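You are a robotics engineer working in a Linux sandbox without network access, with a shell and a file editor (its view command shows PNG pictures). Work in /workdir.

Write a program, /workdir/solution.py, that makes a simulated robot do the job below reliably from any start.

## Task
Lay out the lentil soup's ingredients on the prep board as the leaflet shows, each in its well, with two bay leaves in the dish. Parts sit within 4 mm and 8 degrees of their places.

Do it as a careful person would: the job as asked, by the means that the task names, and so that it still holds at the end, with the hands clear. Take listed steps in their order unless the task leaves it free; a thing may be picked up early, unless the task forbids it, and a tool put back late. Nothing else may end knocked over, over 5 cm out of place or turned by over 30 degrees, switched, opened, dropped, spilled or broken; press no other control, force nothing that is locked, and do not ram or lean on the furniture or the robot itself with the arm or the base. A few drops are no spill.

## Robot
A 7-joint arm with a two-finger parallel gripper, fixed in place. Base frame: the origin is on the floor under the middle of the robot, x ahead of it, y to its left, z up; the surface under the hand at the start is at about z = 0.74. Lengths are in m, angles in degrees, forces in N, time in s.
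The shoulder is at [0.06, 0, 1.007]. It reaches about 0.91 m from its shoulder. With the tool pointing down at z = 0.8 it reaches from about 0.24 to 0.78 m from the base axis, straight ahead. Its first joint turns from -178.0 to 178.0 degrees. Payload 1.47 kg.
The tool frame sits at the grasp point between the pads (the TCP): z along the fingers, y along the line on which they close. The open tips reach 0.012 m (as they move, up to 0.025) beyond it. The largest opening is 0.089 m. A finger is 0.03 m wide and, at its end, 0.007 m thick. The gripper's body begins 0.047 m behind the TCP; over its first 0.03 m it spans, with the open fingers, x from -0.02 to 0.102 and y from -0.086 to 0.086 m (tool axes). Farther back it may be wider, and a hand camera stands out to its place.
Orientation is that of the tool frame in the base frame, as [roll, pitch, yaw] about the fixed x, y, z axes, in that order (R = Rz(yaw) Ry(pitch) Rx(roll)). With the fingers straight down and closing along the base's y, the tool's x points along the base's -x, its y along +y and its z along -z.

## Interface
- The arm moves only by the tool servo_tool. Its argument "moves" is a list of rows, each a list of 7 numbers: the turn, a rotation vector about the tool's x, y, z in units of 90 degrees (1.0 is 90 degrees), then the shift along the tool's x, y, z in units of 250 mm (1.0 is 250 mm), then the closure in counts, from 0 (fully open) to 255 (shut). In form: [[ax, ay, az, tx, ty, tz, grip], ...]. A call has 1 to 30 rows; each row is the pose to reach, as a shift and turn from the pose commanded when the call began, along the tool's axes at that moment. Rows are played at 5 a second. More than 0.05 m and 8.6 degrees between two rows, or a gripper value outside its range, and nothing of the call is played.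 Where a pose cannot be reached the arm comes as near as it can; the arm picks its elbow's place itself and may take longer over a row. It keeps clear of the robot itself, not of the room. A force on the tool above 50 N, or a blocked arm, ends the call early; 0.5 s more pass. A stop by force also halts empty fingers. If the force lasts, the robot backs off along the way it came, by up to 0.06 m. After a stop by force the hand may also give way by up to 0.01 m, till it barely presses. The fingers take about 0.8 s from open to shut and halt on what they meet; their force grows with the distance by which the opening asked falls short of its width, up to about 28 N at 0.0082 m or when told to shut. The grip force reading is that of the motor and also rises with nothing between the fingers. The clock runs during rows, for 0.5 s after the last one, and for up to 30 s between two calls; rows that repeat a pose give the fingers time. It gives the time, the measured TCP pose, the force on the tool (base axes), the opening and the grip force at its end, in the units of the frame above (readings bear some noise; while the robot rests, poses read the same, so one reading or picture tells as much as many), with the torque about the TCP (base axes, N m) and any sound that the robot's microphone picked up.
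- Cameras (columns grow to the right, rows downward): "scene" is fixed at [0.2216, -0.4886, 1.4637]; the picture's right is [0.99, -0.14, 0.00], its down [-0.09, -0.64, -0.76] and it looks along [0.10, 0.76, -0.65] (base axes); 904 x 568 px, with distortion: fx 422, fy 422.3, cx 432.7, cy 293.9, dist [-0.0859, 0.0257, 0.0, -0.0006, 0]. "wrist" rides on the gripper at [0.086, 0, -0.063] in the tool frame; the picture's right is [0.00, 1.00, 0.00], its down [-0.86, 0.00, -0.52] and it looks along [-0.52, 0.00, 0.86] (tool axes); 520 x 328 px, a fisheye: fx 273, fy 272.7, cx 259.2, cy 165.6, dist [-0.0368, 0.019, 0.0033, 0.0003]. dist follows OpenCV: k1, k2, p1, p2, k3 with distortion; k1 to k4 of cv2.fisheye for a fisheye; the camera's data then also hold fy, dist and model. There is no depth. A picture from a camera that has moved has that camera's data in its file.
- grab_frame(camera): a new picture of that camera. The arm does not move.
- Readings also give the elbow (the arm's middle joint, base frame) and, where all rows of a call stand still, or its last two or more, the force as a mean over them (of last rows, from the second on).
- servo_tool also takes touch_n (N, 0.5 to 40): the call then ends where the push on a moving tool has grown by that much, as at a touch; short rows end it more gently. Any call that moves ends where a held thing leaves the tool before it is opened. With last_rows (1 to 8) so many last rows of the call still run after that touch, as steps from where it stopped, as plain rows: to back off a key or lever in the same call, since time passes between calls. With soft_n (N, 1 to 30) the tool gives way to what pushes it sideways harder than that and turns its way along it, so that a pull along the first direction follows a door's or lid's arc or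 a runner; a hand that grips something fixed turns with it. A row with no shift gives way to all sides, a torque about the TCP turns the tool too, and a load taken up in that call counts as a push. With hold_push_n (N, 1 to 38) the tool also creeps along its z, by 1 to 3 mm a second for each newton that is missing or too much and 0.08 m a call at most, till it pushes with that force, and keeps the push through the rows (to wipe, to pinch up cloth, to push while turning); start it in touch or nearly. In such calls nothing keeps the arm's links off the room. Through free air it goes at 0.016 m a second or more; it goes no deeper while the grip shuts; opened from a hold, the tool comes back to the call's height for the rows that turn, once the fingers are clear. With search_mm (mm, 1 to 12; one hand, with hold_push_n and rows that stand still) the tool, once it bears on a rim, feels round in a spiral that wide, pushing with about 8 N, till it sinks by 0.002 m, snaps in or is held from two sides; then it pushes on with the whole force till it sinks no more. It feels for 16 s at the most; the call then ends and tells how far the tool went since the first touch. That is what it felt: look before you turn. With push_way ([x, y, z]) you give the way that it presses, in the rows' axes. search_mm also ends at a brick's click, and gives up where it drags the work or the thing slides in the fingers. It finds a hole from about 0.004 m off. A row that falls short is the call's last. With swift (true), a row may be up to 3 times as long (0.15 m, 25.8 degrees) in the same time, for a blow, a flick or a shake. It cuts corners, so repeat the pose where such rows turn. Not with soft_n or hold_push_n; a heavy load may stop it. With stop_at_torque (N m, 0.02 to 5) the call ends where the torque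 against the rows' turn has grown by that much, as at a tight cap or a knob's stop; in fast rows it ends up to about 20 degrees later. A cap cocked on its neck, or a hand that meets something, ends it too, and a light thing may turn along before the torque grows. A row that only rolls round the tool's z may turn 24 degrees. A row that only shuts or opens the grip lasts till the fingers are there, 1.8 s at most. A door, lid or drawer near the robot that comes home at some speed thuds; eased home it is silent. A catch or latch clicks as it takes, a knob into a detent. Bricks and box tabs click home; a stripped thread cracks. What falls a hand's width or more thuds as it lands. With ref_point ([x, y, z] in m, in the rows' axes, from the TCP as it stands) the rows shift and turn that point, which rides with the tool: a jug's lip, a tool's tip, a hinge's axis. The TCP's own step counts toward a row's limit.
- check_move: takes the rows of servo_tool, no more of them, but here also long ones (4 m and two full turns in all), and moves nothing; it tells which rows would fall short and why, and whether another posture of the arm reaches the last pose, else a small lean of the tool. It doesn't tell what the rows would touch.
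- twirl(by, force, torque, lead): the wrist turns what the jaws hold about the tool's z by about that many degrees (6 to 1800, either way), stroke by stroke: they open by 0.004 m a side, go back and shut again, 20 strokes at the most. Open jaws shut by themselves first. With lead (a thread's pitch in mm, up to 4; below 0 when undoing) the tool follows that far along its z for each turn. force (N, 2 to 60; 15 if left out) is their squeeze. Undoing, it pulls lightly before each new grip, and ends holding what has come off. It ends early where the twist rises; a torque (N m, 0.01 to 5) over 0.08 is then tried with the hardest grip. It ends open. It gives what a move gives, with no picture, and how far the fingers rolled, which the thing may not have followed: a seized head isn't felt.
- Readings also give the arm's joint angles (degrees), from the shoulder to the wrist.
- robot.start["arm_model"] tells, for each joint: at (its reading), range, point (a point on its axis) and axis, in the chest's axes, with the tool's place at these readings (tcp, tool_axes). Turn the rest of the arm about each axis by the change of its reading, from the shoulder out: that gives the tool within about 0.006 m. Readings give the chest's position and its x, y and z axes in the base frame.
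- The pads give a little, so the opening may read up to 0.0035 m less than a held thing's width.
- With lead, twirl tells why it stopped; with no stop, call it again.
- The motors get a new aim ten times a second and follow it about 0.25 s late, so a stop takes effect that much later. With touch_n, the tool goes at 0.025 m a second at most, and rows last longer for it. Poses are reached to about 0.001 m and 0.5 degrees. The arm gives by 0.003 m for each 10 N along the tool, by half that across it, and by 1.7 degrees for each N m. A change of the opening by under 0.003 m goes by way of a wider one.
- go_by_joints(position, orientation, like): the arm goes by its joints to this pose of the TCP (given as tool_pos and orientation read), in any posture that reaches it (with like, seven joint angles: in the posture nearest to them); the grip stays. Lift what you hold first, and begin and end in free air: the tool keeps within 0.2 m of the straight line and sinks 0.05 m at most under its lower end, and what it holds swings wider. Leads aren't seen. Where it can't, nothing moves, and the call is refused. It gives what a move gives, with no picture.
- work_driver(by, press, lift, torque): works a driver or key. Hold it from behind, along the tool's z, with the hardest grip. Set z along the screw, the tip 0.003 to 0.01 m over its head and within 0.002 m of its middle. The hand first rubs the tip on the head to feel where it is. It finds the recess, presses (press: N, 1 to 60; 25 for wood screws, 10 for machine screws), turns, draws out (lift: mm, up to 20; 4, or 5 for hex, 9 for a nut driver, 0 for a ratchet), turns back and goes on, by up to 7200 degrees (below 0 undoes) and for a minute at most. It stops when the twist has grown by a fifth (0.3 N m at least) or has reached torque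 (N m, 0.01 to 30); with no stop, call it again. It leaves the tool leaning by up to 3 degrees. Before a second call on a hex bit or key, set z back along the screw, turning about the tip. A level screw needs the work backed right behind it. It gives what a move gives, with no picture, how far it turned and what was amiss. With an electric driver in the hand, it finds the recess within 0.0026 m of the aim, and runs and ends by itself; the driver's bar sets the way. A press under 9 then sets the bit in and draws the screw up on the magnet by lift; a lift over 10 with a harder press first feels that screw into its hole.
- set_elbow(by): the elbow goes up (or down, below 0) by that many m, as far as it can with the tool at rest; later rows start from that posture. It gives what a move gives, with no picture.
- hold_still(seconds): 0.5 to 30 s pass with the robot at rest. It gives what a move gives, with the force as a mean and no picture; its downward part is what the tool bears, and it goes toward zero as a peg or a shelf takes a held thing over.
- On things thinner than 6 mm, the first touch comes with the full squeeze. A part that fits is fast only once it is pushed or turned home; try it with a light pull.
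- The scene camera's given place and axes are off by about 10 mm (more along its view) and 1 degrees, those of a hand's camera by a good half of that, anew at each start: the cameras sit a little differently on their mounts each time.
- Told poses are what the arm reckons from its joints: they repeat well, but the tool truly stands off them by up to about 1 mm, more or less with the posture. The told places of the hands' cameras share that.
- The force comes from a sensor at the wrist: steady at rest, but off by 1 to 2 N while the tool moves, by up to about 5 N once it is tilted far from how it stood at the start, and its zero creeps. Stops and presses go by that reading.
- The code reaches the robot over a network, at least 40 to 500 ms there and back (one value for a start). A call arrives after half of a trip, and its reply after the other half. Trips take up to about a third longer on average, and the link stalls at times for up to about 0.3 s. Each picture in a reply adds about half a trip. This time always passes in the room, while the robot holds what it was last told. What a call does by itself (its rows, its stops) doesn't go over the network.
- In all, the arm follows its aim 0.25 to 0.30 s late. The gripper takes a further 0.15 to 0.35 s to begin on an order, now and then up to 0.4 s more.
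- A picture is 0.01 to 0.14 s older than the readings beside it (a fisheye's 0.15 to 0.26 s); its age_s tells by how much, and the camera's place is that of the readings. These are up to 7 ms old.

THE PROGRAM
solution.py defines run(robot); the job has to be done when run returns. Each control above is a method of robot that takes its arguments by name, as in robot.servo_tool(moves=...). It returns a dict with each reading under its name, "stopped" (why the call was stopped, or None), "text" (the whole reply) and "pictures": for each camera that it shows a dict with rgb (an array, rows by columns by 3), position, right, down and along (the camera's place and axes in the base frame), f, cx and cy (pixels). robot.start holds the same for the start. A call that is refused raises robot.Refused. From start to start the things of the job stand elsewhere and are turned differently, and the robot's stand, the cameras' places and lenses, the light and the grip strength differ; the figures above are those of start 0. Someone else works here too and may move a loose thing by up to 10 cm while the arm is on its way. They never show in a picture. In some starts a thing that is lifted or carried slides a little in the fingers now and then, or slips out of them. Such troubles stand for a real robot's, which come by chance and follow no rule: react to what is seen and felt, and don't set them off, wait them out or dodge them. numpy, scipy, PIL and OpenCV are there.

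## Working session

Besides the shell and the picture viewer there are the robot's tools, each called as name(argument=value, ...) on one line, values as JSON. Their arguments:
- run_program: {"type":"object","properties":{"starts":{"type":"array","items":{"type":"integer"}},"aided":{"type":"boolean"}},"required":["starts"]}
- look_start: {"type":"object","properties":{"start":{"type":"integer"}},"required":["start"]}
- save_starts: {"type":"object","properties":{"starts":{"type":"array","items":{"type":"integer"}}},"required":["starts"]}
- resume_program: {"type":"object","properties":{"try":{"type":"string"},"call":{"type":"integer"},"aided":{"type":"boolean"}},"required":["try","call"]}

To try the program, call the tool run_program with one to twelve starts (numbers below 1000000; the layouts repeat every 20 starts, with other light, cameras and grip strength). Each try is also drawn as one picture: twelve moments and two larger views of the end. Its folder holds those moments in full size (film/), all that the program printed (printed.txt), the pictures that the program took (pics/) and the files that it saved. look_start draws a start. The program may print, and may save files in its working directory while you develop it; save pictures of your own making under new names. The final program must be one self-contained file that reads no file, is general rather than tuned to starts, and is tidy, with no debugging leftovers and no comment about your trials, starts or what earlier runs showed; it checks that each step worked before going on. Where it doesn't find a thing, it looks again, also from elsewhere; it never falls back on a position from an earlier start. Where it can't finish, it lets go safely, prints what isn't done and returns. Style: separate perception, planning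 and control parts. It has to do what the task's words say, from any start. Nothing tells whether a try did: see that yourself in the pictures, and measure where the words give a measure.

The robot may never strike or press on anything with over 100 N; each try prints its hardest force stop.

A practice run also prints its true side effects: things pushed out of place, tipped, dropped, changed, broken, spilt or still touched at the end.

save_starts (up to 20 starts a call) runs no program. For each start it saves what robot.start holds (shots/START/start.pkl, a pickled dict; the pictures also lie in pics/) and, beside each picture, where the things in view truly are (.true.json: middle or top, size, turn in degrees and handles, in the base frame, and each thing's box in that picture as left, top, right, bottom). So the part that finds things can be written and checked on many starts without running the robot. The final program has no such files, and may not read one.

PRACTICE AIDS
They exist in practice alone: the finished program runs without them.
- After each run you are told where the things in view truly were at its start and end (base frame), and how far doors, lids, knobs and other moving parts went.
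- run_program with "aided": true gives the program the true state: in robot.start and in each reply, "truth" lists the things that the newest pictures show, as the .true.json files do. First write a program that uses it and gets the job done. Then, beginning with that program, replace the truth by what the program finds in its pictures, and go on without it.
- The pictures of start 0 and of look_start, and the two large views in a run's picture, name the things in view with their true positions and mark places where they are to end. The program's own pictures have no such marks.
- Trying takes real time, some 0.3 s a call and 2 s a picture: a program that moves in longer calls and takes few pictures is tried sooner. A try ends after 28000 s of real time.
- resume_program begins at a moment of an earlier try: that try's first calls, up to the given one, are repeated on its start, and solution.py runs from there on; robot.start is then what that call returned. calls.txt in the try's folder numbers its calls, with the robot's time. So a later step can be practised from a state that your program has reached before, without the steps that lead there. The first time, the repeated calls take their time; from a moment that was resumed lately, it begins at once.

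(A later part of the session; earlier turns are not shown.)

```bash
cd /workdir/dev && cat p2_scene.py p3_plan.py
```

```text
# =============================================================================
# Perception: the scene, as far as it is known.
# =============================================================================

class Thing:
    """A thing of the kit.  Its goal is in the board's frame, its place (None while unknown) in the base frame."""

    def __init__(self, name):
        self.name, self.kind = name, name.split()[-1]
        self.shape, self.goal, self.place = SHAPES[self.kind], None, None
        if name in WELLS:
            self.goal = pose([*WELLS[name][:2], -WELL_DEPTH - self.shape.low[2]])
        elif name in LEAF_PLACES:
            self.goal = pose(LEAF_PLACES[name])

    @property
    def middle(self):
        return self.place[:3, 3]

    @property
    def tilt(self):
        return angle_between(self.place[:3, 2], EZ)

    @property
    def is_round(self):
        """Whether it looks the same however it is turned about its axis."""
        return self.kind in ("tomato", "onion", "dish")


class Terrain:
    """Heights on a grid in the board's frame: of the ground, and of the things and the leaflet on it."""

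    PITCH, HALF = 0.002, np.array([0.62, 0.42])
    GRID = level_grid(np.zeros(3), HALF, PITCH)
    GROUND = ground_height(GRID).astype(np.float32)
    RIMS = cv2.dilate(GROUND, np.ones((3, 3)))
    LEAFLET = np.clip((GRID[..., 1] - 0.185) * np.tan(np.radians(60)) - 0.032, -1, 0.24).astype(np.float32)

    def __init__(self, board, things):
        self.into, self.tops, self.grown = inverse(board), self.LEAFLET.copy(), {}
        for thing in things:
            np.maximum.at(self.tops, *self.locate(apply(thing.place, thing.shape.cloud)))
        self.tops = cv2.morphologyEx(self.tops, cv2.MORPH_CLOSE, np.ones((3, 3)))
        self.surface = np.maximum(self.GROUND, self.tops)

    def locate(self, points):
        """The grid cells of points of the base frame, and their heights in the board's frame."""
        local = apply(self.into, points)
        cells = np.rint((np.clip(local[..., :2], -self.HALF, self.HALF) + self.HALF) / self.PITCH).astype(int)
        return (cells[..., 1], cells[..., 0]), local[..., 2].astype(np.float32)

    def heights(self, margin, with_ground):
        """The heights of the things, or of all, grown sideways by a margin."""
        if (margin, with_ground) not in self.grown:
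            disc = cv2.getStructuringElement(cv2.MORPH_ELLIPSE, (2 * round(margin / self.PITCH) + 1,) * 2)
            self.grown[margin, with_ground] = cv2.dilate(self.surface if with_ground else self.tops, disc)
        return self.grown[margin, with_ground]

    def headroom(self, points, margin=0.0, with_ground=True):
        """How high points are over whatever lies within a margin of them."""
        cells, height = self.locate(points)
        return height - self.heights(margin, with_ground)[cells]

    def clear_of_ground(self, points):
        cells, height = self.locate(points)
        return height - self.RIMS[cells]

    def hidden(self, points, eye):
        """Which points can't be seen from the eye."""
        steps = np.array([3, 6, 10, 15, 22, 31, 43, 58, 76])[:, None] * MM
        return self.headroom(points[..., None, :] + unit(eye - points)[..., None, :] * steps).min(-1) < -MM


SURE, LIKELY = 0.45, 0.30  # qualities of a fit
AT_REST = (0.005, 0.005, 0.0005, 0.5, 0.5, 10)
IN_HAND = np.array([0.003, 0.0007, 0.005, 1.5, 4, 1.5])


class Scene:
    """The board and the things, kept up to date from the hand camera's pictures."""

    def __init__(self):
        self.camera, self.board = Camera(), None
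        self.parts = [Thing(name) for name in (*WELLS, *LEAF_PLACES)]
        self.rack = Thing("rack")
        self.things = [Thing("paprika"), self.rack] + self.parts

    def terrain(self, without=None):
        return Terrain(self.board, [t for t in self.things if t is not without and t.place is not None])

    def spot_board(self, view, guess):
        """Looks for the board near a guess, in a picture from above."""
        score, board = board_candidates(view, guess[:3, 3], 0.36, 0.004, 1)[0]
        self.camera.error[:] = 0
        self.board, support = fit_board([view], board, (0.003, 0.003, 1e-4, 0.01, 0.01, 3), (12, 8, 5, 3), True)
        beside = level_grid(-EZ * BOARD_THICKNESS, (0.22, 0.16), 0.004).reshape(-1, 3)
        pixels = view.project(apply(self.board, beside[box_distance(beside, BOARD_HALF) > 0.015]))
        if score < 0.45 or support.mean() < 0.5:
            return False
        self.camera.grey = np.median(sample(view.rgb, pixels)[sample(view.usable, pixels) > 0.99], axis=0)
        return True

    def calibrate(self, views):
        """Fits the board and the camera's error to pictures from several sides."""
        for reaches in ((14, 10, 6, 3), (3, 2, 2)):
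            self.board, support = fit_board(views, self.board, (0.01, 0.01, 0.005, 0.05, 0.05, 3), reaches, True)
        return support.mean() > 0.5

    def board_in(self, views):
        """The board's pose as these pictures show it, which is free of the arm's small errors there."""
        return fit_board(views, self.board, (0.001, 0.001, 0.0003, 0.05, 0.05, 0.2), (4, 2))[0]

    def follow(self, thing, views):
        """Fits a thing that rests near its last place; tells whether it is there."""
        hidden = self.terrain(thing).hidden
        seeds = scatter(thing.place[None], (0.004, 0.004, 0, 0, 0, 0), 60, np.random.default_rng(0))
        starts = thing.place, search_pose(thing.shape, views, seeds, (0.002, 0.002, 0, 0, 0, 0))
        return self.adopt(thing, views, [fit_shape(thing.shape, views, p, AT_REST, hidden) for p in starts], SURE)

    def search(self, thing, views):
        """Looks for a thing on all the free ground that these pictures show; tells whether it is found."""
        terrain, fits = self.terrain(thing), []
        cells = Terrain.GRID[::3, ::3] + EZ * Terrain.GROUND[::3, ::3, None]
        cells = apply(self.board, cells[terrain.tops[::3, ::3] < Terrain.GROUND[::3, ::3]])
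        yaws = [0] if thing.is_round or thing.shape.label else range(0, 360, 15)
        postures = self.board[:3, :3] @ turn(np.outer(yaws, EZ))
        for view in views:
            near = cells[np.linalg.norm(cells[:, :2] - view.eye[:2], axis=1) < 0.24]
            for seeds in rough_poses(thing.shape, [view], near, postures, 3):
                place = search_pose(thing.shape, [view], seeds, (0.004, 0.004, 0, 0, 0, 10 * (len(yaws) > 1)))
                fits.append(fit_shape(thing.shape, [view], place, AT_REST, terrain.hidden))
        return self.adopt(thing, views, fits, SURE)

    def search_rack(self, leaf, views):
        """Looks for a leaf that stands in a free slot of the rack."""
        rack, terrain = self.rack.place, self.terrain(leaf)
        rack = rack @ pose(yaw=180 * (rack[:3, 0] @ self.board[:3, 0] < 0))
        fits = []
        for slot in RACK_SLOTS:
            seeds = np.array([rack @ pose([slot, aside, 0.022], turn(EY * (lean - 90)) @ turn(EZ * twist))
                              for aside in (-0.003, 0, 0.003) for lean in range(-12, 13, 6) for twist in (-6, 0, 6)])
            if all(t.place is None or gap(t.place, seeds[22])[0] > 0.015 for t in self.parts if t is not leaf):
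                place = search_pose(leaf.shape, views, seeds, (0.001, 0.001, 0, 3, 3, 3), terrain.hidden)
                fits.append(fit_shape(leaf.shape, views, place, (0.003, 0.003, 0.001, 5, 5, 4), terrain.hidden))
        return self.adopt(leaf, views, [fit for fit in fits if fit.quality > LIKELY][:1], LIKELY)

    def adopt(self, thing, views, fits, needed):
        """Takes the best fit as the thing's place if it is good enough, and turns that to the thing's marks."""
        place, quality = max(fits, key=lambda fit: fit.quality, default=(None, 0))
        if quality < needed:
            return False
        if thing.shape.label:
            place = turn_to_label(thing.shape, place, views)
        elif thing.kind == "potato":
            seeds = np.array([pose(place[:3, 3], turn(EZ * yaw) @ place[:3, :3]) for yaw in range(0, 360, 3)])
            place = turn_to_dots(thing.shape, place, views, (0.1, 0.1, 20), seeds)[0]
        thing.place = place
        return True

    def forget_missing(self, view, but):
        """Forgets the places of things that this picture should show and doesn't."""
        for thing in self.things:
            if thing is not but and thing.place is not None and thing.kind != "leaf":
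                hidden = self.terrain(thing).hidden
                spots = apply(thing.place, thing.shape.spots[thing.shape.normals @ thing.place[2, :3] > 0])
                seen = sample(view.usable, view.project(spots)) * ~hidden(spots, view.eye)
                if seen.mean() > 0.7 and paint_scores(thing.shape, thing.place[None], [view], hidden=hidden)[0] < 0.25:
                    thing.place = None

    def in_hand(self, thing, view, tool, grip):
        """The fit of a thing between the fingers, in the tool's frame; it may have slid down from this grip."""
        spread = IN_HAND * (1, 1, 1, *[0.05 if thing.shape.dots else 1] * 3)
        hidden = self.terrain(thing).hidden
        fits = [fit_shape(thing.shape, [view], shifted(tool @ grip, -EZ * slide), spread, hidden, tool[:3, :3], reaches)
                for slide, reaches in ((0, (3, 2)), (0, (7, 4, 2)), (0.005, (7, 4, 2)), (0.010, (7, 4, 2)))]
        place, quality = max(fits, key=lambda fit: fit.quality + 0.02 * (fit is fits[0]))
        return Fit(inverse(tool) @ place, quality)

    def misfit(self, thing, board):
        """How far a thing is from its goal: distance and angle."""
        goal = board @ thing.goal
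        distance, angle = gap(goal, thing.place)
        return distance, angle_between(goal[:3, 2], thing.place[:3, 2]) if thing.is_round else angle


# =============================================================================
# Planning: what the hand can reach, what it would touch, and how to hold a thing.
# =============================================================================

FULL_OPENING = 0.0888
CAMERA_PLACE, CAMERA_SLANT = np.array([0.086, 0, -0.063]), 31.0


def tip_reach(opening):
    """How far the fingertips stand beyond the TCP; the fingers swing on links of 55 mm."""
    return np.sqrt(0.055 ** 2 - (opening / 2 - 0.009) ** 2) - 0.030


def hand_boxes(opening):
    """The hand as boxes (low corner, high corner) in the tool frame; the fingers come first."""
    tip, pad = tip_reach(opening), opening / 2
    boxes = []
    for half_width, thickness, near, far in ((0.015, 0.0075, 0.0, 0.018), (0.015, 0.014, 0.018, 0.038),
                                             (0.017, 0.026, 0.038, 0.052), (0.017, 0.036, 0.052, 0.070)):
        boxes.append(((-half_width, pad, tip - far), (half_width, pad + thickness, tip - near)))
        boxes.append(((-half_width, -pad - thickness, tip - far), (half_width, -pad, tip - near)))
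    knuckle = min(pad + 0.049, 0.087)
    boxes += [((-0.008, -knuckle, -0.100), (0.008, knuckle, tip - 0.062)),
              ((-0.024, -0.054, -0.090), (0.024, 0.054, -0.047)),
              ((-0.042, -0.054, -0.290), (0.042, 0.054, -0.090)),
              ((-0.058, -0.020, -0.140), (-0.020, 0.020, -0.078)),
              ((0.068, -0.020, -0.095), (0.112, 0.020, -0.052))]
    return np.array(boxes)


@functools.lru_cache(maxsize=None)
def hand_points(opening):
    """Points on the edges and faces of the hand."""
    points = []
    for low, high in hand_boxes(opening):
        spacing = 0.008 if high[2] > 0.01 else 0.018 if high[2] > -0.085 else 0.05
        axes = [np.linspace(a, b, int(np.ceil((b - a) / spacing)) + 1) for a, b in zip(low, high)]
        grid = np.stack(np.meshgrid(*axes), -1).reshape(-1, 3)
        points.append(grid[np.any((grid == low) | (grid == high), axis=1)])
    return np.vstack(points)


class Reach:
    """The arm's reach, from the model of its joints."""

    def __init__(self, start):
        model = start["arm_model"]
        axes, origin = np.array(start["chest axes"]).T, np.array(start["chest position"])
        self.at, self.limits = np.array(model["at"]), np.array(model["range"])
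        self.points = np.array(model["point"]) @ axes.T + origin
        self.axes = unit(np.array(model["axis"]) @ axes.T)
        self.tool = tool_pose(start)
        self.shoulder, elbow, wrist = self.points[[1, 3, 5]]
        self.length = np.linalg.norm(elbow - self.shoulder) + np.linalg.norm(wrist - elbow)
        offset = apply(inverse(self.tool), wrist)
        self.behind, self.aside = -offset[2], np.hypot(*offset[:2])

    def spare(self, tools):
        """By how much the arm could still stretch at these tool poses."""
        z = tools[..., :3, 2]
        arm = tools[..., :3, 3] - self.behind * z - self.shoulder
        along = np.sum(arm * z, -1)
        across = np.sqrt(np.maximum(np.sum(arm * arm, -1) - along ** 2, 0))
        return self.length - np.hypot(along, across - self.aside)

    def strain(self, tools):
        """A cost that grows near the limits of the arm and is infinite beyond them."""
        spare, roll = self.spare(tools), np.abs(wrist_roll(tools))
        lean = angle_between(tools[..., :3, 2], -EZ)
        cost = np.maximum(0.035 - spare, 0) / 0.015 + np.maximum(roll - 115, 0) / 20 + (lean / 25) ** 2
        return np.where((spare > 0.008) & (roll < 158) & (lean < 62), cost, np.inf)

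    def posture(self, tool):
        """Joint angles for a tool pose, with the elbow up and over the line to the tool."""
        joints = np.array([bearing(tool[:3, 3]), 10, 0, 100, 0, 70, -wrist_roll(tool)], float)
        for _ in range(60):
            chain, points, axes = np.eye(4), [], []
            for point, axis, angle in zip(self.points, self.axes, joints - self.at):
                points.append(apply(chain, point))
                axes.append(chain[:3, :3] @ axis)
                rotation = turn(axis * angle)
                chain = chain @ pose(point - rotation @ point, rotation)
            now = chain @ self.tool
            error = np.r_[tool[:3, 3] - now[:3, 3], 0.3 * np.radians(turn_vector(tool[:3, :3] @ now[:3, :3].T))]
            jacobian = np.vstack([np.cross(axes, now[:3, 3] - points).T, 0.3 * np.transpose(axes)])
            jacobian[:, 2] = 0
            step = jacobian.T @ np.linalg.solve(jacobian @ jacobian.T + 1e-4 * np.eye(6), error)
            joints = np.clip(joints + np.clip(np.degrees(step), -20, 20), *self.limits.T)
        return joints


def tool_pose(reading):
    return pose(reading["tool_pos"], Rotation.from_euler("xyz", reading["orientation"], degrees=True).as_matrix())
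```

```bash
cd /workdir/dev && cat p3_moves.py
```

```text
# How a kind of thing is held (mm): the point to pinch; the bearings along which the fingers may close and
# the leans that they may have about that line; its width there; the opening that squeezes it enough; how far
# beyond that point the fingertips reach, at most and at least; and how far they keep over the ground.
Hold = collections.namedtuple("Hold", "point bearings leans width squeeze cover least_cover ground_gap")
ALL_ROUND, ANY_LEAN = range(0, 180, 10), range(-48, 49, 8)
TIN_HOLD = Hold((0, 0, 5), ALL_ROUND, ANY_LEAN, 40, 0, 9.5, -1, 1.8)
HOLDS = {
    "jar": Hold((0, 0, 17), ALL_ROUND, ANY_LEAN, 56, 0, 15, 6, 2),
    "coriander": TIN_HOLD,
    "cumin": TIN_HOLD,
    "oregano": TIN_HOLD,
    "tomato": Hold((0, 0, -1), ALL_ROUND, ANY_LEAN, 52, 47.5, 10, 3, 1),
    "onion": Hold((0, 0, 1), ALL_ROUND, ANY_LEAN, 50, 46, 10, 3, 1),
    "potato": Hold((0, 0, 0), [90], ANY_LEAN, 43, 38.5, 10, 2, 1),
    "squash": Hold((0, 0, 0), [90], [0], 38, 35.2, 9, 5, -1),
    "sausage": Hold((0, 2.5, 0), [90], [0], 28, 25.2, 4, 1, 0.3),
    "dish": Hold((0, 0, 1.5), range(0, 360, 10), [0], 6, 0, 0, -2, 0.5),
    "leaf": Hold((12, 0, 0), None, range(-16, 17, 8), 2, 0, 0, -1, 1)}
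DISH_WALL = (0.0405, 18.0)  # where the dish is pinched: the wall's radius, and the fingers' slant
APPROACH_ROOM, RELEASE_ROOM = 0.020, 0.010
# A leaf is let go aslant with its stalk down, so that it falls flat on its place.
LEAF_RELEASE = pose([-0.024, 0, 0], turn(EY * -45)) @ pose([0.030, 0, 0])

# One move of a thing: the tool's pose at the pick, the thing's pose in the tool's frame, and its target on the board.
Move = collections.namedtuple("Move", "hold pick grip target")


def straightened(leaf):
    """The pose that a leaf in a slot takes between upright fingers."""
    normal = leaf[:3, 2]
    level = unit(normal * (1, 1, 0))
    return pose(leaf[:3, 3], turn(unit(np.cross(normal, level)) * angle_between(normal, level)) @ leaf[:3, :3])


def grasps(thing, hold, place):
    """The tool's poses, in the thing's frame, at which it can be pinched."""
    tools, down = [], -place[2, :3]
    for across in [EZ] if hold.bearings is None else map(heading, hold.bearings):
        point, along = np.array(hold.point) * MM, unit(down - (down @ across) * across)
        if thing.kind == "dish":
            slant = turn(np.cross(EZ, across) * DISH_WALL[1])
            point, along, across = point + across * DISH_WALL[0], slant @ -EZ, slant @ across
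        for lean, y in itertools.product(hold.leans, (across, -across)):
            z = turn(across * lean) @ along
            tools.append(pose(point + z * (hold.cover * MM - tip_reach(hold.width * MM)), np.c_[np.cross(y, z), y, z]))
    return np.array(tools)


def way_out(tool):
    """The most upward direction in which the fingers can slide off what is between them."""
    return unit(EZ - tool[2, 1] * tool[:3, 1])


def viewing_pose(point, distance, spin, lean):
    """The tool's pose at which the camera looks at a point."""
    rotation = hand_rotation(spin, lean, spin)
    return pose(point - rotation @ (CAMERA_PLACE + distance * turn(EY * -CAMERA_SLANT) @ EZ), rotation)


def carried(tools, points):
    """Points of the tool's frame at each of these tool poses."""
    return points @ tools[:, :3, :3].transpose(0, 2, 1) + tools[:, None, :3, 3]


class Planner:
    """Chooses grasps, viewpoints and routes."""

    def __init__(self, scene, reach):
        self.scene, self.reach = scene, reach

    @staticmethod
    def crowding(terrain, tools, opening):
        """A cost that grows as the hand comes near to things, and is infinite where it might touch any."""
        points = carried(tools, hand_points(opening))
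        cost = np.where(terrain.headroom(points).min(1) < -1.5 * MM, np.inf, 0)
        for margin, price in ((0.004, np.inf), (0.008, 2.0), (0.014, 0.7)):
            cost += np.where(terrain.headroom(points, margin, False).min(1) < 0.7 * margin, price, 0)
        return cost

    def targets(self, thing):
        """Where a thing may be let go, in the board's frame, with a price for each; the dear ones need a second move."""
        if thing.kind == "leaf":
            return np.array([thing.goal @ LEAF_RELEASE]), np.zeros(1)
        yaws = np.arange(-180, 180, 10) if WELLS[thing.name][4] else np.zeros(1)
        prices = np.abs(yaws) / 120 if thing.is_round else (yaws != 0) * (8 + np.abs(yaws) / 10)
        return np.array([thing.goal @ pose(yaw=yaw) for yaw in yaws]), prices

    def move(self, thing, tool):
        """The best move of a thing toward its goal, with the hand now at this pose; None if there is none."""
        terrain, hold = self.scene.terrain(thing), HOLDS[thing.kind]
        place = straightened(thing.place) if thing.kind == "leaf" else thing.place
        tools, (targets, prices) = grasps(thing, hold, place), self.targets(thing)
        picks, drops = place @ tools, self.scene.board @ targets[:, None] @ tools
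        near = np.linalg.norm(tool[:3, 3] - thing.middle) < 0.12
        bounds = (self.reach.strain(picks) + self.reach.strain(picks + np.outer([0, 0, 0.05, 0], [0, 0, 0, 1]))
                  + near * np.linalg.norm(picks[:, :3, :3] - tool[:3, :3], axis=(1, 2)) * 4
                  + self.reach.strain(drops) + prices[:, None])
        width, best, least = hold.width * MM, None, np.inf
        tips = np.array(list(itertools.product((-0.015, 0.015), np.outer((-1, 1), (width / 2, width / 2 + 0.007)).ravel(),
                                               [tip_reach(width)])))
        for batch in np.array_split(np.argsort(bounds, axis=None), bounds.size // 120 + 1):
            target, grasp = np.unravel_index(batch, bounds.shape)
            if bounds[target[0], grasp[0]] >= least:
                break
            ends = picks[grasp], drops[target, grasp]
            back = np.max([(hold.ground_gap * MM - terrain.clear_of_ground(carried(end, tips)).min(1))
                           / np.maximum(-end[:, 2, 2], 0.1) for end in ends] + [np.zeros(len(batch))], axis=0)
            for end in ends:
                end[:, :3, 3] -= end[:, :3, 2] * back[:, None]
            cost = (bounds[target, grasp] + np.where(back > (hold.cover - hold.least_cover) * MM, np.inf, back / 0.003)
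                    + self.crowding(terrain, ends[0], min(width + APPROACH_ROOM, FULL_OPENING))
                    + self.crowding(terrain, ends[1], width + RELEASE_ROOM))
            index = cost.argmin()
            if cost[index] < least:
                pick = ends[0][index]
                best, least = Move(hold, pick, inverse(pick) @ place, targets[target[index]]), cost[index]
        return best

    def hover(self, thing, move):
        """The pose from which the hand looks at a thing before it goes down to it."""
        top = apply(thing.place, thing.shape.corners)[:, 2].max()
        out = way_out(move.pick)
        return shifted(move.pick, out * max(0.05, (top + 0.04 - move.pick[2, 3]) / out[2]))

    def viewpoint(self, point, distance, tool, spins=range(0, 360, 15), leans=(0,), away_from=(), without=None):
        """A pose from which the camera sees a point, from another side than the given directions."""
        terrain = self.scene.terrain(without)
        tools = np.array([viewing_pose(point, distance + extra, spin, lean)
                          for extra in (0, 0.04) for spin in spins for lean in leans])
        eyes = carried(tools, CAMERA_PLACE[None])[:, 0]
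        cost = (self.reach.strain(tools) + np.abs(wrist_roll(tools) - wrist_roll(tool)) / 150
                + np.linalg.norm(eyes - point, axis=1) / 0.04 + 3 * terrain.hidden(point + 0.01 * EZ, eyes)
                + sum(np.maximum(45 - angle_between(eyes - point, other), 0) / 8 for other in away_from)
                + np.where(self.scene.terrain().headroom(carried(tools, hand_points(FULL_OPENING)), 0.02).min(1) < 0.02,
                           np.inf, 0))
        return tools[cost.argmin()] if np.isfinite(cost.min()) else None

    def route(self, start, end, opening, load=None):
        """Tool poses from start to end.  An empty hand goes over all things; a load is kept low, and led round them."""
        line = np.concatenate([start[None], path_steps(start, end, 0.015, 7)])
        span, shares = end[:3, 3] - start[:3, 3], np.linspace(0, np.pi, len(line))
        points, bends, margin, floor = hand_points(opening), [(0, 0)], 0.014, -np.inf
        if load:
            points = np.vstack([points, apply(load.grip, load.thing.shape.spots[:200])])
            bends = itertools.product(np.linspace(-0.24, 0.24, 7), (0, -0.08, 0.08))
            margin = 0.010
        elif np.hypot(*span[:2]) > 0.03:
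            floor = self.scene.board[2, 3] + 0.11
        terrain, routes = self.scene.terrain(load and load.thing), []
        for bulge, wiggle in bends:
            tools = line.copy()
            tools[:, :3, 3] += np.outer(bulge * np.sin(shares) + wiggle * np.sin(2 * shares), np.cross(EZ, span))
            along = np.r_[0, np.cumsum(np.linalg.norm(np.diff(tools[:, :2, 3], axis=0), axis=1))]
            needed = np.maximum(tools[:, 2, 3] + margin - terrain.headroom(carried(tools, points), margin).min(1), floor)
            slack = np.maximum(np.abs(along - along[:, None]) - 0.015, 0)
            tools[:, 2, 3] = np.maximum(tools[:, 2, 3], np.max(needed - 0.8 * slack, axis=1))
            stray = box_distance(apply(terrain.into, tools[:, :3, 3]), np.subtract(SLATE_HALF, 0.05))
            cost = (np.mean(tools[:, 2, 3] - line[:, 2, 3]) + 0.01) * (along[-1] + 0.05)
            routes.append((cost + max(stray.max() - max(stray[0], stray[-1], 0), 0)
                           + np.any(self.reach.spare(tools) < 0.004), tools))
        return [*min(routes, key=lambda route: route[0])[1], end]
```

```bash
cd /workdir/dev && cat p4_control.py dev_tail.py
```

```text
# =============================================================================
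# Control: the arm, and the job.
# =============================================================================

class Trouble(Exception):
    """A step didn't go as planned."""


Load = collections.namedtuple("Load", "thing grip")


class Arm:
    """Moves the tool through poses of the base frame."""

    def __init__(self, robot):
        self.robot, self.reading, self.opening = robot, robot.start, FULL_OPENING

    @property
    def tool(self):
        return tool_pose(self.reading)

    @property
    def width(self):
        return self.reading["gripper_width"]

    def play(self, tools, **options):
        """Plays poses as rows; tells why that was stopped, if it was."""
        closure = float(np.clip(255 * (1 - self.opening / FULL_OPENING), 0, 255))
        for first in range(0, len(tools), 30):
            steps = inverse(self.tool) @ np.array(tools[first:first + 30])
            rows = np.c_[turn_vector(steps[:, :3, :3]) / 90, steps[:, :3, 3] / 0.25, np.full(len(steps), closure)]
            try:
                self.reading = self.robot.servo_tool(moves=rows.tolist(), **options)
            except self.robot.Refused as refusal:
                raise Trouble(f"a move was refused: {refusal}") from refusal
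            if self.reading["stopped"]:
                return self.reading["stopped"]
        return None

    def rows(self, stations, step):
        """Poses through these stations, a step apart at most, and two more that let the arm settle."""
        tools = [self.tool]
        for station in stations:
            tools += list(path_steps(tools[-1], station, min(step, 0.02), 3.5))
        kept = [tools[0]]
        for tool, following in zip(tools[1:], tools[2:] + [None]):
            if following is None or np.any(np.greater(gap(kept[-1], following), (step + 1e-4, 7.1))):
                kept.append(tool)
        return kept[1:] + kept[-1:] * 2

    def go(self, *stations, step=0.04):
        stopped = self.play(self.rows(stations, step))
        if stopped or np.any(np.greater(gap(self.tool, stations[-1]), (0.004, 2))):
            raise Trouble(stopped or "the arm fell short")

    def go_exactly(self, tool):
        for _ in range(3):
            if np.any(np.greater(gap(self.tool, tool), (0.0003, 0.3))):
                self.go(tool, step=0.01)

    def feel(self, tool, force, step):
        """Goes to a pose, or as far as the first touch; tells how far short it ends."""
        stopped = self.play(self.rows([tool], step), touch_n=force)
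        if stopped and "left the tool" in stopped:
            raise Trouble(stopped)
        return gap(self.tool, tool)[0]

    def wriggle_down(self):
        """Feels round for the well with a thing that bears on its rim."""
        self.play([self.tool] * 3, hold_push_n=6, search_mm=3, push_way=(-self.tool[2, :3]).tolist())

    def grip(self, opening):
        self.opening = opening
        if self.play([self.tool]):
            self.reading = self.robot.hold_still(seconds=0.5)

    def swing(self, tool, joints):
        """Goes to a pose by the joints, into the posture nearest to the given one."""
        orientation = Rotation.from_matrix(tool[:3, :3]).as_euler("xyz", degrees=True)
        try:
            self.reading = self.robot.go_by_joints(position=tool[:3, 3].tolist(), orientation=orientation.tolist(),
                                                   like=joints.tolist())
        except self.robot.Refused:
            pass
        self.go(tool)

    def picture(self, camera):
        return self.robot.grab_frame(camera=camera)["pictures"][camera]


ATTEMPTS = 6
GOOD_ENOUGH = (0.0028, 5.5)


class Job:
    """Finds the kit, and lays its parts out one after the other."""

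    def __init__(self, robot):
        self.arm, self.scene, self.reach = Arm(robot), Scene(), Reach(robot.start)
        self.planner, self.load = Planner(self.scene, self.reach), None

    # Looking

    def look(self):
        view = View(self.arm.picture("wrist"), self.scene.camera)
        view.mask_hand(self.arm.tool, self.arm.width)
        return view

    def travel(self, tool, opening=None):
        widest = max(self.arm.opening, opening or 0)
        stations = self.planner.route(self.arm.tool, tool, widest)
        self.arm.opening = opening or self.arm.opening
        self.arm.go(*stations)

    def look_at(self, point, distance, **wishes):
        tool = self.planner.viewpoint(point, distance, self.arm.tool, **wishes)
        if tool is None:
            raise Trouble("there is no place to look from")
        self.travel(tool, FULL_OPENING)
        return self.look()

    def look_down(self, x, y=0.0):
        """A picture from straight above a point of the board's frame."""
        spins = bearing(self.scene.board[:3, 1]) + np.array([0, 180])
        return self.look_at(apply(self.scene.board, (x, y, 0)), 0.26, spins=spins, leans=[CAMERA_SLANT])

    def find_board(self):
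        """Finds the board in the fixed camera's picture, then measures it with the hand's camera."""
        for _ in range(3):
            overview = View(self.arm.picture("scene"), Camera())
            for _, guess in board_candidates(overview, np.array([0.25, 0, BOARD_HEIGHT]), 1.0, 0.008, 3):
                tools = np.array([viewing_pose(guess[:3, 3], 0.28, bearing(guess[:3, 1]) + spin, CAMERA_SLANT)
                                  for spin in (0, 180)])
                strain = self.reach.strain(tools)
                if np.isfinite(strain.min()):
                    self.arm.swing(tools[strain.argmin()], self.reach.posture(tools[strain.argmin()]))
                    view = self.look()
                    if self.scene.spot_board(view, guess) and self.measure_board(view):
                        return True
            aside = pose(yaw=50) @ pose([0.35, 0, 1.05], hand_rotation(bearing(self.arm.tool[:3, 3]) * 0))
            self.arm.swing(aside, self.reach.posture(aside))
        return False

    def measure_board(self, view):
        views, middle = [view], self.scene.board[:3, 3]
        for distance, spin in ((0.24, 70), (0.24, -70)):
            views.append(self.look_at(middle, distance, spins=bearing(middle) + spin + np.array([-15, 0, 15])))
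        return self.scene.calibrate(views)

    def survey(self):
        """Looks over the slate for the things whose places aren't known."""
        for spots in (((0.31, 0), (-0.32, 0)), ((0, 0), (-0.28, -0.1), (0.28, -0.1)), ((0.36, 0.06), (-0.36, 0.06))):
            for spot in spots:
                missing = [t for t in self.scene.things if t.place is None and t.kind != "leaf"]
                if missing:
                    view = self.look_down(*spot)
                    for thing in missing:
                        self.scene.search(thing, [view])

    def two_views(self, thing, first=None):
        """Pictures of a thing from two sides."""
        views = [first or self.look_at(thing.middle, 0.17, without=thing)]
        return views + [self.look_at(thing.middle, 0.17, away_from=[views[0].eye - thing.middle], without=thing)]

    def find_leaves(self):
        rack = self.scene.rack
        faces = [self.look_at(rack.middle + EZ * 0.025, 0.17, spins=bearing(rack.place[:3, 0]) + side + np.arange(-45, 46, 15))
                 for side in (0, 180)]
        self.scene.follow(rack, faces)
        for leaf in self.scene.parts:
            if leaf.kind == "leaf" and leaf.place is None:
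                self.scene.search_rack(leaf, faces)

    def find(self, thing):
        """Looks for a thing that isn't where it was thought to be: near that place first, then everywhere."""
        if thing.place is not None:
            views = self.two_views(thing)
            if self.scene.follow(thing, views) or self.scene.search(thing, views):
                return
            thing.place = None
        if thing.kind == "leaf":
            self.find_leaves()
        else:
            self.survey()

    # Handling

    def approach(self, thing):
        """Brings the hand over a thing, wherever that now is, and gives the move to make."""
        for _ in range(6):
            move = self.planner.move(thing, self.arm.tool)
            if move is None:
                raise Trouble("there is no way to hold it")
            self.travel(self.planner.hover(thing, move), move.hold.width * MM + APPROACH_ROOM)
            view, before = self.look(), thing.place
            self.scene.forget_missing(view, thing)
            if thing.kind != "leaf" and not (self.scene.follow(thing, [view]) or self.scene.search(thing, [view])):
                raise Trouble("it isn't where it was")
            if any(other.place is None for other in self.scene.things if other.kind != "leaf"):
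                self.survey()
            elif gap(before, thing.place)[0] < 0.006:
                move = self.planner.move(thing, self.arm.tool)
                if move and gap(move.pick, self.arm.tool)[1] < 15:
                    return move, view
        raise Trouble("it doesn't stay in place")

    def take(self, thing, move):
        """Goes down to a thing and grips it; gives its fit between the fingers before it is lifted."""
        self.arm.go_exactly(self.planner.hover(thing, move))
        if self.arm.feel(move.pick, 6, 0.005) > 0.002:
            raise Trouble("something is in the way")
        self.arm.go_exactly(move.pick)
        before = None
        if thing.kind != "leaf":
            before = self.scene.in_hand(thing, self.look(), self.arm.tool, move.grip)
            if before.quality < LIKELY:
                raise Trouble("it isn't between the fingers")
        self.arm.grip(move.hold.squeeze * MM)
        self.load = Load(thing, move.grip)
        if not max(self.arm.opening + 0.0008, (move.hold.width - 5) * MM) < self.arm.width < (move.hold.width + 4) * MM:
            raise Trouble("the grip is wrong")
        return before

    def aim(self, move, before):
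        """The tool's pose that sets the load on its target, from a picture that shows both."""
        thing, view = self.load.thing, self.look()
        if before:
            now = self.scene.in_hand(thing, view, self.arm.tool, move.grip)
            if now.quality < LIKELY:
                raise Trouble("it isn't seen in the hand")
            self.load = Load(thing, now.place if thing.shape.label else now.place @ inverse(before.place) @ move.grip)
        return self.scene.board_in([view]) @ move.target @ inverse(self.load.grip)

    def set_down(self, move, before):
        """Carries the load to its target, lowers it till it touches, and lets go."""
        thing, drop = self.load.thing, self.scene.board @ move.target @ inverse(move.grip)
        lift = EZ * (0.035 if thing.kind == "leaf" else WELL_DEPTH + 0.012)
        self.arm.go(*self.planner.route(self.arm.tool, shifted(drop, lift), move.hold.width * MM, self.load), step=0.02)
        for _ in range(3):
            drop = self.aim(move, before)
            self.arm.go(shifted(drop, lift), step=0.01)
            self.arm.go_exactly(shifted(drop, EZ * (WELL_DEPTH + 0.003)))
            short = self.arm.feel(shifted(drop, -EZ * 0.002 * (thing.kind != "leaf")), 3, 0.0015)
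            if short > 0.006 and thing.shape.label:
                self.arm.wriggle_down()
                short = self.arm.tool[2, 3] - drop[2, 3]
            if short < 0.006:
                break
            self.arm.go(shifted(drop, lift), step=0.01)
        else:
            raise Trouble("it doesn't go into its place")
        self.release(move.hold.width * MM + RELEASE_ROOM * (0.6 if thing.kind == "leaf" else 1))
        thing.place = self.scene.board @ (thing.goal if thing.kind == "leaf" else move.target)

    def release(self, opening):
        self.arm.grip(opening)
        self.load, out = None, way_out(self.arm.tool)
        self.arm.go(shifted(self.arm.tool, out * 0.025), step=0.005)
        self.arm.go(shifted(self.arm.tool, EZ * 0.04))

    def let_go(self):
        """After trouble: sets down what the hand may still hold, and withdraws."""
        if self.load:
            self.load.thing.place = self.arm.tool @ self.load.grip
            if self.arm.width > self.arm.opening + 0.0008:
                self.arm.feel(shifted(self.arm.tool, -EZ * 0.08), 3, 0.003)
        self.release(min(max(self.arm.opening, self.arm.width + RELEASE_ROOM), FULL_OPENING))

    def inspect(self, thing):
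        """Looks at a thing from two sides; tells whether it sits in its place."""
        views = self.two_views(thing)
        if not self.scene.follow(thing, views):
            raise Trouble("it isn't where it was put")
        return np.all(np.less(self.scene.misfit(thing, self.scene.board_in(views)), GOOD_ENOUGH))

    def lay_out(self, thing):
        """Brings one thing to its place; gives what is amiss if that fails."""
        amiss, doubt = "it isn't found", thing.place is None
        for _ in range(ATTEMPTS):
            try:
                if doubt:
                    self.find(thing)
                if thing.place is None:
                    continue
                if not doubt or self.scene.misfit(thing, self.scene.board)[0] > 0.005 or not self.inspect(thing):
                    move, _ = self.approach(thing)
                    self.set_down(move, self.take(thing, move))
                    if not self.inspect(thing):
                        amiss, doubt = "it doesn't sit right", False
                        continue
                return None
            except Trouble as trouble:
                amiss, doubt = str(trouble), True
                self.let_go()
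        return amiss

    def carry_out(self):
        """Does the job; gives what isn't done."""
        if not self.find_board():
            return ["the prep board isn't found"]
        self.survey()
        self.find_leaves()
        faults = {thing.name: self.lay_out(thing) for thing in self.scene.parts}
        self.look_down(0)
        return [f"{name}: {fault}" for name, fault in faults.items() if fault]


def run(robot):
    faults = Job(robot).carry_out()
    print("Not done: " + "; ".join(faults) if faults else "All parts are in their places.")


# ---- development logging ----
import pickle, traceback, time
LOG = open('log.txt', 'w'); PICS = []; DEV = {'job': None, 'truth': {}, 'tag': '', 'cur': None}
KINDS_T = {'lentil jar':'jar','salad tomato':'tomato','pearl onion':'onion','baby potato':'potato','squash quarter':'squash','sausage link':'sausage','herb dish':'dish','fresh bay leaf':'leaf','cumin tin':'cumin','coriander tin':'coriander','oregano tin':'oregano','paprika tin':'paprika'}
def log(*a):
    j = DEV['job']; print('%6.1f' % (j.arm.reading['clock'] if j else 0), *a, file=LOG, flush=True)
def rel(P):
    Q = inverse(DEV['job'].scene.board) @ P
    return '(%.1f %.1f %.1f y%.0f t%.0f)' % (*Q[:3, 3] * 1000, bearing(Q[:3, 0]), angle_between(Q[:3, 2], EZ))
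def true_of(thing, near):
    ts = [t for t in DEV['truth'] if KINDS_T.get(t['name']) == thing.kind]
    if not ts: return ''
    t = min(ts, key=lambda t: np.linalg.norm(near - t['centre'])); B = DEV['job'].scene.board
    c = np.array(t['centre']) - EZ * .0045 * (thing.kind == 'onion')
    return 'TRUE(%.1f %.1f %.1f y%.0f t%.0f)' % (*apply(inverse(B), c) * 1000, wrap(t['yaw'] - bearing(B[:3, 0])), t['tilt'])
def patch(cls, name, after=None, before=None):
    f = getattr(cls, name)
    def g(self, *a, **k):
        if before: before(self, *a, **k)
        old = DEV['tag']
        if cls is Job and name != 'look': DEV['tag'] = name
        try: r = f(self, *a, **k)
        except Trouble as t:
            if not getattr(t, 'seen', 0): t.seen = 1; log('TROUBLE in', name, t)
            raise
        finally: DEV['tag'] = old
        if after: after(self, r, *a, **k)
        return r
    setattr(cls, name, g)
def _picture(self, camera):
    f = self.robot.grab_frame(camera=camera); DEV['truth'] = f.get('truth') or []
    j = DEV['job']; p = f['pictures'][camera]
    if camera == 'wrist':
        PICS.append(dict(tag=DEV['tag'], pic={**p, 'rgb': cv2.imencode('.png', p['rgb'])[1]}, tool=self.tool, width=self.width, truth=DEV['truth'], cur=DEV['cur'], clock=self.reading['clock'],
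                         places={t.name: t.place for t in j.scene.things}, load=j.load and j.load.grip))
    return p
Arm.picture = _picture
def _play(self, r, tools, **k):
    o = self.reading
    if r or o.get('heard'): log('    stop:', r, o.get('heard'), k, 'F', o['wrist_force'])
    if 'search_mm' in k: log('    search:', o['text'][-300:].replace('\n', ' | '))
patch(Arm, 'play', _play)
patch(Arm, 'feel', lambda s, r, *a: log('    feel short %.1f' % (r * 1000), 'F', s.reading['wrist_force'], 'w', s.width))
patch(Arm, 'go_exactly', lambda s, r, T: gap(s.tool, T)[0] > .0003 and log('    residual', gap(s.tool, T)))
patch(Arm, 'grip', lambda s, r, w: log('    grip %.1f -> %.1f' % (w * 1000, s.width * 1000), s.reading['grip_force'], 'N'))
def _adopt(s, r, thing, views, fits, needed):
    q = sorted([round(float(f.quality), 2) for f in fits], reverse=True)[:3]
    if r or q and q[0] > .2 or thing.name == DEV['cur']:
        log('    fit', DEV['tag'], '#%d' % (len(PICS) - 1), thing.name, q, rel(thing.place) if r else 'NO ' + (rel(max(fits, key=lambda f: f.quality).place) if fits else ''), true_of(thing, thing.middle if thing.place is not None else np.zeros(3)))
patch(Scene, 'adopt', _adopt)
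def _inhand(s, r, thing, view, tool, grip):
    d = r.place @ inverse(grip)
    log('    inhand #%d q%.2f' % (len(PICS) - 1, r.quality), np.round((r.place[:3, 3] - grip[:3, 3]) * 1000, 1), np.round(turn_vector(d[:3, :3])), rel(tool @ r.place), true_of(thing, tool[:3, 3]))
patch(Scene, 'in_hand', _inhand)
patch(Scene, 'calibrate', lambda s, r, v: log('board', np.round(s.board[:3, 3], 4), round(bearing(s.board[:3, 0]), 2), 'cam', np.round(s.camera.error * [1e3, 1e3, 1e3, 1, 1, 1], 2), s.camera.grey, r))
patch(Scene, 'board_in', lambda s, r, v: np.linalg.norm(r[:3, 3] - s.board[:3, 3]) > .0006 and log('    local board', rel(r)))
def _forget(s, r, view, but):
    for t in s.things:
        if t.place is None and t.kind != 'leaf': log('    MISSING', t.name)
patch(Scene, 'forget_missing', _forget)
def _move(s, r, thing, tool):
    if r is None: return log('    NO PLAN')
    drop = s.scene.board @ r.target @ inverse(r.grip); tip = apply(inverse(r.grip), EZ * tip_reach(r.hold.width * MM))
    log('    plan lean %.0f/%.0f roll %.0f/%.0f tip %.1f spare %.3f' % (angle_between(r.pick[:3, 2], -EZ), angle_between(drop[:3, 2], -EZ), wrist_roll(r.pick), wrist_roll(drop), (tip[2] - thing.shape.low[2]) * 1000, s.reach.spare(r.pick)), 'target', rel(s.scene.board @ r.target))
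patch(Planner, 'move', _move)
def _start(s, thing): DEV['cur'] = thing.name; log('==', thing.name)
patch(Job, 'lay_out', lambda s, r, thing: log('  done' if r is None else '  FAILED ' + r), _start)
patch(Job, 'inspect', lambda s, r, thing: log('    inspect', r, np.round(np.multiply(s.scene.misfit(thing, s.scene.board), (1000, 1)), 1)))
for _n in ('find', 'survey', 'approach', 'take', 'aim', 'set_down', 'let_go', 'find_leaves', 'find_board'): patch(Job, _n)
_init = Job.__init__
def _jinit(self, robot): _init(self, robot); DEV['job'] = self
Job.__init__ = _jinit
_run = run
def run(robot):
    try: globals().get('experiment', _run)(robot)
    except Exception: log(traceback.format_exc()); print(traceback.format_exc()[-600:])
    j = DEV['job']
    for t in DEV['truth']:
        if t['name'] in KINDS_T: log('END', t['name'], np.round(apply(inverse(j.scene.board), t['centre']) * 1000, 1), round(wrap(t['yaw'] - bearing(j.scene.board[:3, 0]))), t['tilt'])
    pickle.dump(dict(pics=PICS, board=j.scene.board, error=j.scene.camera.error, grey=j.scene.camera.grey), open('log.pkl', 'wb'))
```

```bash
cd /workdir/dev && cat lib.py x1.py l3.py t7.py && ls /workdir/runs && ls /workdir/runs/011 /workdir/runs/011/* | head -50
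```

```text
from scipy import ndimage
from scipy.interpolate import CubicSpline
import functools,collections,itertools,pickle,glob,time,sys,json,os
for _f in ['p0_geom.py','p1_models.py','p1_shapes.py','p2_view.py','p2_fit.py','p2_marks.py','p2_scene.py','p3_plan.py','p3_moves.py','p4_control.py']: exec(compile(open('/workdir/dev/'+_f).read(),_f,'exec'))
np.set_printoptions(suppress=True,precision=4,linewidth=200)
LOGS=sorted(glob.glob('/workdir/runs/009*/log.pkl')+glob.glob('/workdir/runs/010*/log.pkl'))
def load(f): return pickle.load(open(f,'rb'))
def toolof(l): return tool_pose({'tool_pos':l[2],'orientation':l[3]})
def tile(ims,n,f='a'):
    ims=list(ims)
    while len(ims)%n: ims.append(ims[0]*0)
    cv2.imwrite(f'/workdir/v/{f}.png',np.vstack([np.hstack(ims[i:i+n]) for i in range(0,len(ims),n)]))
def viewof(l,E):
    v=View(l[1],E); v.mask_hand(toolof(l),l[5] if len(l)>5 else .0888); return v
KIND={'lentil jar':'jar','salad tomato':'tomato','pearl onion':'onion','baby potato':'potato','squash quarter':'squash','sausage link':'sausage','herb dish':'dish','fresh bay leaf':'leaf','cumin tin':'cumin','coriander tin':'coriander','oregano tin':'oregano','paprika tin':'paprika'}
def truepose(t,B):
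    k=KIND[t['name']];c=np.array(t['centre'],float)
    if k=='onion': c[2]-=.0045
    if k=='leaf' and t['tilt']>60: return pose(c,B[:3,:3]@turn(EY*-t['tilt']))
    return pose(c,yaw=t['yaw'])
def crop(v,pix,ok,n=220,text=''):
    c=(pix.min(0)+pix.max(0))/2;s=n/(np.ptp(pix,axis=0).max()*1.25+6)
    im=cv2.warpAffine(v.rgb,np.array([[s,0,n/2-s*c[0]],[0,s,n/2-s*c[1]]]),(n,n),flags=cv2.INTER_CUBIC);im=(np.clip(im/230,0,1)**.8*255).astype(np.uint8)[:,:,::-1].copy()
    for p,o in zip((pix-c)*s+n/2,ok): cv2.circle(im,tuple(np.round(p).astype(int)),1,(0,255,0) if o else (255,0,255),-1)
    cv2.putText(im,text,(2,12),0,.4,(0,255,255))
    return im

def learn_grey(v,B):
    g=level_grid(np.zeros(3),(.22,.165),.004).reshape(-1,3);px=v.project(apply(B,g[box_distance(g,BOARD_HALF)>.015]-EZ*.02))
    v.camera.grey=np.median(sample(v.rgb,px)[sample(v.usable,px)>.99],0)
def hider(B):
    def hidden(p,eye):
        q=apply(inverse(B),p[:,None]+unit(eye-p)[:,None]*np.array([.002,.004,.007,.011,.016,.024])[:,None])
        return np.any(q[...,2]<ground_height(q)-.001,1)
    return hidden
def dataset(f):
    L=load(f);B,E=load('/workdir/dev/cals.pkl')[f];learn_grey(viewof(L[0],E),B);return L,B,E
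def show(sh,P,v,hid,text='',n=200):
    T=trace_shape(sh,P,v,2,hid);px=np.vstack([t.pixels for t in T])
    return crop(v,px,np.concatenate([t.support() for t in T]),n,text) if len(px)>3 else np.zeros((n,n,3),np.uint8)

class Run:
    def __init__(s,name):
        s.d=load(f'/workdir/runs/{name}/log.pkl');s.pics=s.d['pics'];s.board=s.d['board'];s.cam=Camera();s.cam.error=s.d['error'];s.cam.grey=s.d['grey']
    def view(s,i):
        p=s.pics[i];v=View({**p['pic'],'rgb':cv2.imdecode(p['pic']['rgb'],1)},s.cam);v.mask_hand(p['tool'],p['width']);return v
    def scene(s,i):
        S=Scene();S.board=s.board;S.camera=s.cam
        for t in S.things: t.place=s.pics[i]['places'][t.name]
        return S
    def true(s,i,kind,near=None):
        p=s.pics[i];ts=[t for t in p['truth'] if KIND.get(t['name'])==kind]
        if not ts: return None
        return min(ts,key=lambda t:np.linalg.norm((p['tool'][:3,3] if near is None else near)-t['centre']))
def named(S,n): return [t for t in S.things if t.name==n][0]
def bgr(v): return (np.clip(v.rgb/230,0,1)**.8*255).astype(np.uint8)[:,:,::-1].copy()

import os
START = int(os.getcwd().split('start')[-1]) if 'start' in os.getcwd() else -1
def tr(robot, kind, reading=None):
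    T = (reading or DEV['job'].arm.reading).get('truth') or DEV['truth']
    ts = [t for t in T if KINDS_T.get(t['name']) == kind]
    return ts[0] if ts else None
def experiment(robot):
    j = Job(robot); a = j.arm; S = j.scene; log('start', START, os.getcwd())
    j.find_board(); v = j.look_down(-.32)
    for t in S.things:
        if t.kind in ('tomato', 'onion', 'potato', 'squash', 'sausage'): S.search(t, [v])
    th = {t.name: t for t in S.things}
    # arrival
    T0 = a.tool; rng = np.random.default_rng(1)
    for size in (.0003, .0006, .001, .002, .005) * 2:
        d = unit(rng.normal(size=3)) * size; before = a.tool; a.play([shifted(before, d)] * 3)
        log('step', np.round(d * 1000, 2), 'got', np.round((a.tool[:3, 3] - before[:3, 3]) * 1000, 2), round(gap(before, a.tool)[1], 2))
    for _ in range(3):
        before = a.tool; a.play([before] * 2); log('zero got', np.round((a.tool[:3, 3] - before[:3, 3]) * 1000, 2), round(gap(before, a.tool)[1], 2))
    # tomato
    t = th['tomato']; DEV['cur'] = 'tomato'; move, _ = j.approach(t); a.go(move.pick, step=.01)
    base = a.tool
    for ang in (0, 15, 30, 45, 60, 75, 90, 0):
        a.go(pose(base[:3, 3], turn(EZ * ang * -np.sign(wrist_roll(base))) @ base[:3, :3])); a.grip(.0478); log('tomato dir', round(wrap(bearing(a.tool[:3, 1]) - bearing(S.board[:3, 0]))), a.width, a.reading['grip_force'], tr(robot, 'tomato')['yaw']); a.grip(.066)
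    a.grip(.0475 - .0006 * (START % 6)); log('tomato hard', a.width, a.reading['grip_force']); a.grip(.066); a.grip(.0478); log('tomato again', a.width, a.reading['grip_force']); j.release(.07)
    # sausage
    t = th['sausage']; DEV['cur'] = 'sausage'; tilt = 0
    for trial in range(9):
        variant = (trial + START) % 4
        move, _ = j.approach(t); a.go(j.planner.hover(t, move)); a.go(move.pick, step=.01); a.grip(.0252)
        j.load = Load(t, move.grip); goal = S.board @ t.goal
        if tilt > 5: goal = goal @ pose([0, .0015, 0], turn(EX * 11))
        drop = goal @ inverse(move.grip)
        a.go(*j.planner.route(a.tool, shifted(drop, EZ * .016), .028, j.load), step=.02); a.go(shifted(drop, EZ * .008))
        a.feel(shifted(drop, -EZ * .002), 3, .0015); seq = []
        def note():
            x = tr(robot, 'sausage'); seq.append((x['tilt'], round(float(apply(inverse(S.board), x['centre'])[1] * 1000), 1)))
        j.look(); note(); y = goal[:3, 1]; w = a.width
        if tilt > 5: a.grip(w + .002); note()
        elif variant == 1: a.go(shifted(a.tool, EZ * .001)); note()
        elif variant == 2: a.grip(w + .0013); note()
        elif variant == 3: a.grip(w + .0013); note(); a.go(shifted(a.tool, -y * .0012)); note()
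        if tilt <= 5: a.grip(.038); note()
        j.release(a.opening); t.place = S.board @ t.goal; j.look(); note()
        log('SAUSAGE variant', variant if tilt <= 5 else 'fix', seq); tilt = seq[-1][0]
from lib import *
r=Run(sys.argv[1]);k=sys.argv[2];ims=[];ims2=[]
for i in map(int,sys.argv[3:]):
    v=r.view(i);t=r.true(i,k);P=truepose(t,r.board);px=v.project(apply(P,SHAPES[k].corners))
    ims.append(crop(v,px,[],260,f'{i} {r.pics[i]["tag"]}'))
    w=View.__new__(View);w.rgb=np.dstack([v.likeness(*SHAPES[k].paints)*230]*3);ims2.append(crop(w,px,[],260))
tile(ims+ims2,len(ims))
from lib import *
st=load('../shots/0/start.pkl');S=Scene();R=Reach(st);P=Planner(S,R);S.board=B=pose([.528,.222,.772],yaw=-45)
init={'sausage':(-395,-70,86),'squash':(-270,110,8),'first potato':(-326,-111,70),'second potato':(-245,-87,105),'onion':(-390,100,0),'tomato':(-295,5,0),'jar':(255,110,0),'oregano':(395,30,0),'cumin':(245,15,0),'coriander':(345,115,0),'dish':(262,-100,0),'paprika':(320,25,0),'rack':(385,-115.7,0)}
for t in S.things:
    if t.name in init: u,v,y=init[t.name];t.place=B@pose([u*MM,v*MM,-.02-t.shape.low[2]],yaw=y)
    else: t.place=B@pose([.37 if 'first' in t.name else .41,-.1155,.015],turn(EY*-78))
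tool=viewing_pose(B[:3,3],.28,45,31)
if __name__=='__main__':
  for t in S.parts:
    for rep in range(3):
        t0=time.time();m=P.move(t,tool);t1=time.time()
        if m is None: print(t.name,'none');break
        drop=B@m.target@inverse(m.grip);tip=apply(inverse(m.grip),EZ*tip_reach(m.hold.width*MM))
        h=P.hover(t,m);r0=P.route(tool,h,.07);r=np.array(P.route(m.pick,shifted(drop,EZ*.024),m.hold.width*MM,Load(t,m.grip)));t2=time.time()
        foot=apply(inverse(B),(r@m.grip)[:,:3,3])*1000;foot[:,2]+=t.shape.low[2]*1000
        print(t.name,'%.1f %.1fs lean %.0f/%.0f roll %.0f/%.0f tip %.1f spare %.3f yaw %.0f hover %.0f'%(t1-t0,t2-t1,angle_between(m.pick[:3,2],-EZ),angle_between(drop[:3,2],-EZ),wrist_roll(m.pick),wrist_roll(drop),(tip[2]-t.shape.low[2])*1000,R.spare(m.pick),bearing(m.target[:3,0]),gap(h,m.pick)[0]*1000),'foot',foot[::4,2].round().astype(int),'v',foot[::8,1].round().astype(int))
        t.place=B@(t.goal if t.kind=='leaf' else m.target);tool=shifted(drop,EZ*.06)
        v1=P.viewpoint(t.middle,.17,tool,without=t);e1=apply(v1,CAMERA_PLACE);v2=P.viewpoint(t.middle,.17,v1,away_from=[e1-t.middle],without=t);print('     views roll',wrist_roll(v1).round(),wrist_roll(v2).round(),np.linalg.norm(e1-t.middle).round(2),'%.1fs'%(time.time()-t2));tool=v2
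        if S.misfit(t,B)[1]<5:break
002_start8
003_start4
004_start4
005_start16
006_start2
007_start16
008_start0
009_start1
009_start10
009_start2
009_start3
009_start5
009_start7
010_start104
010_start106
010_start108
010_start109
010_start111
010_start112
010_start113
010_start114
010_start115
010_start117
010_start118
010_start119
011_start0
011_start2
011_start7
012_start0
012_start1
012_start2
012_start3
012_start4
012_start5ls: cannot access '/workdir/runs/011': No such file or directory
ls: cannot access '/workdir/runs/011/*': No such file or directory
```

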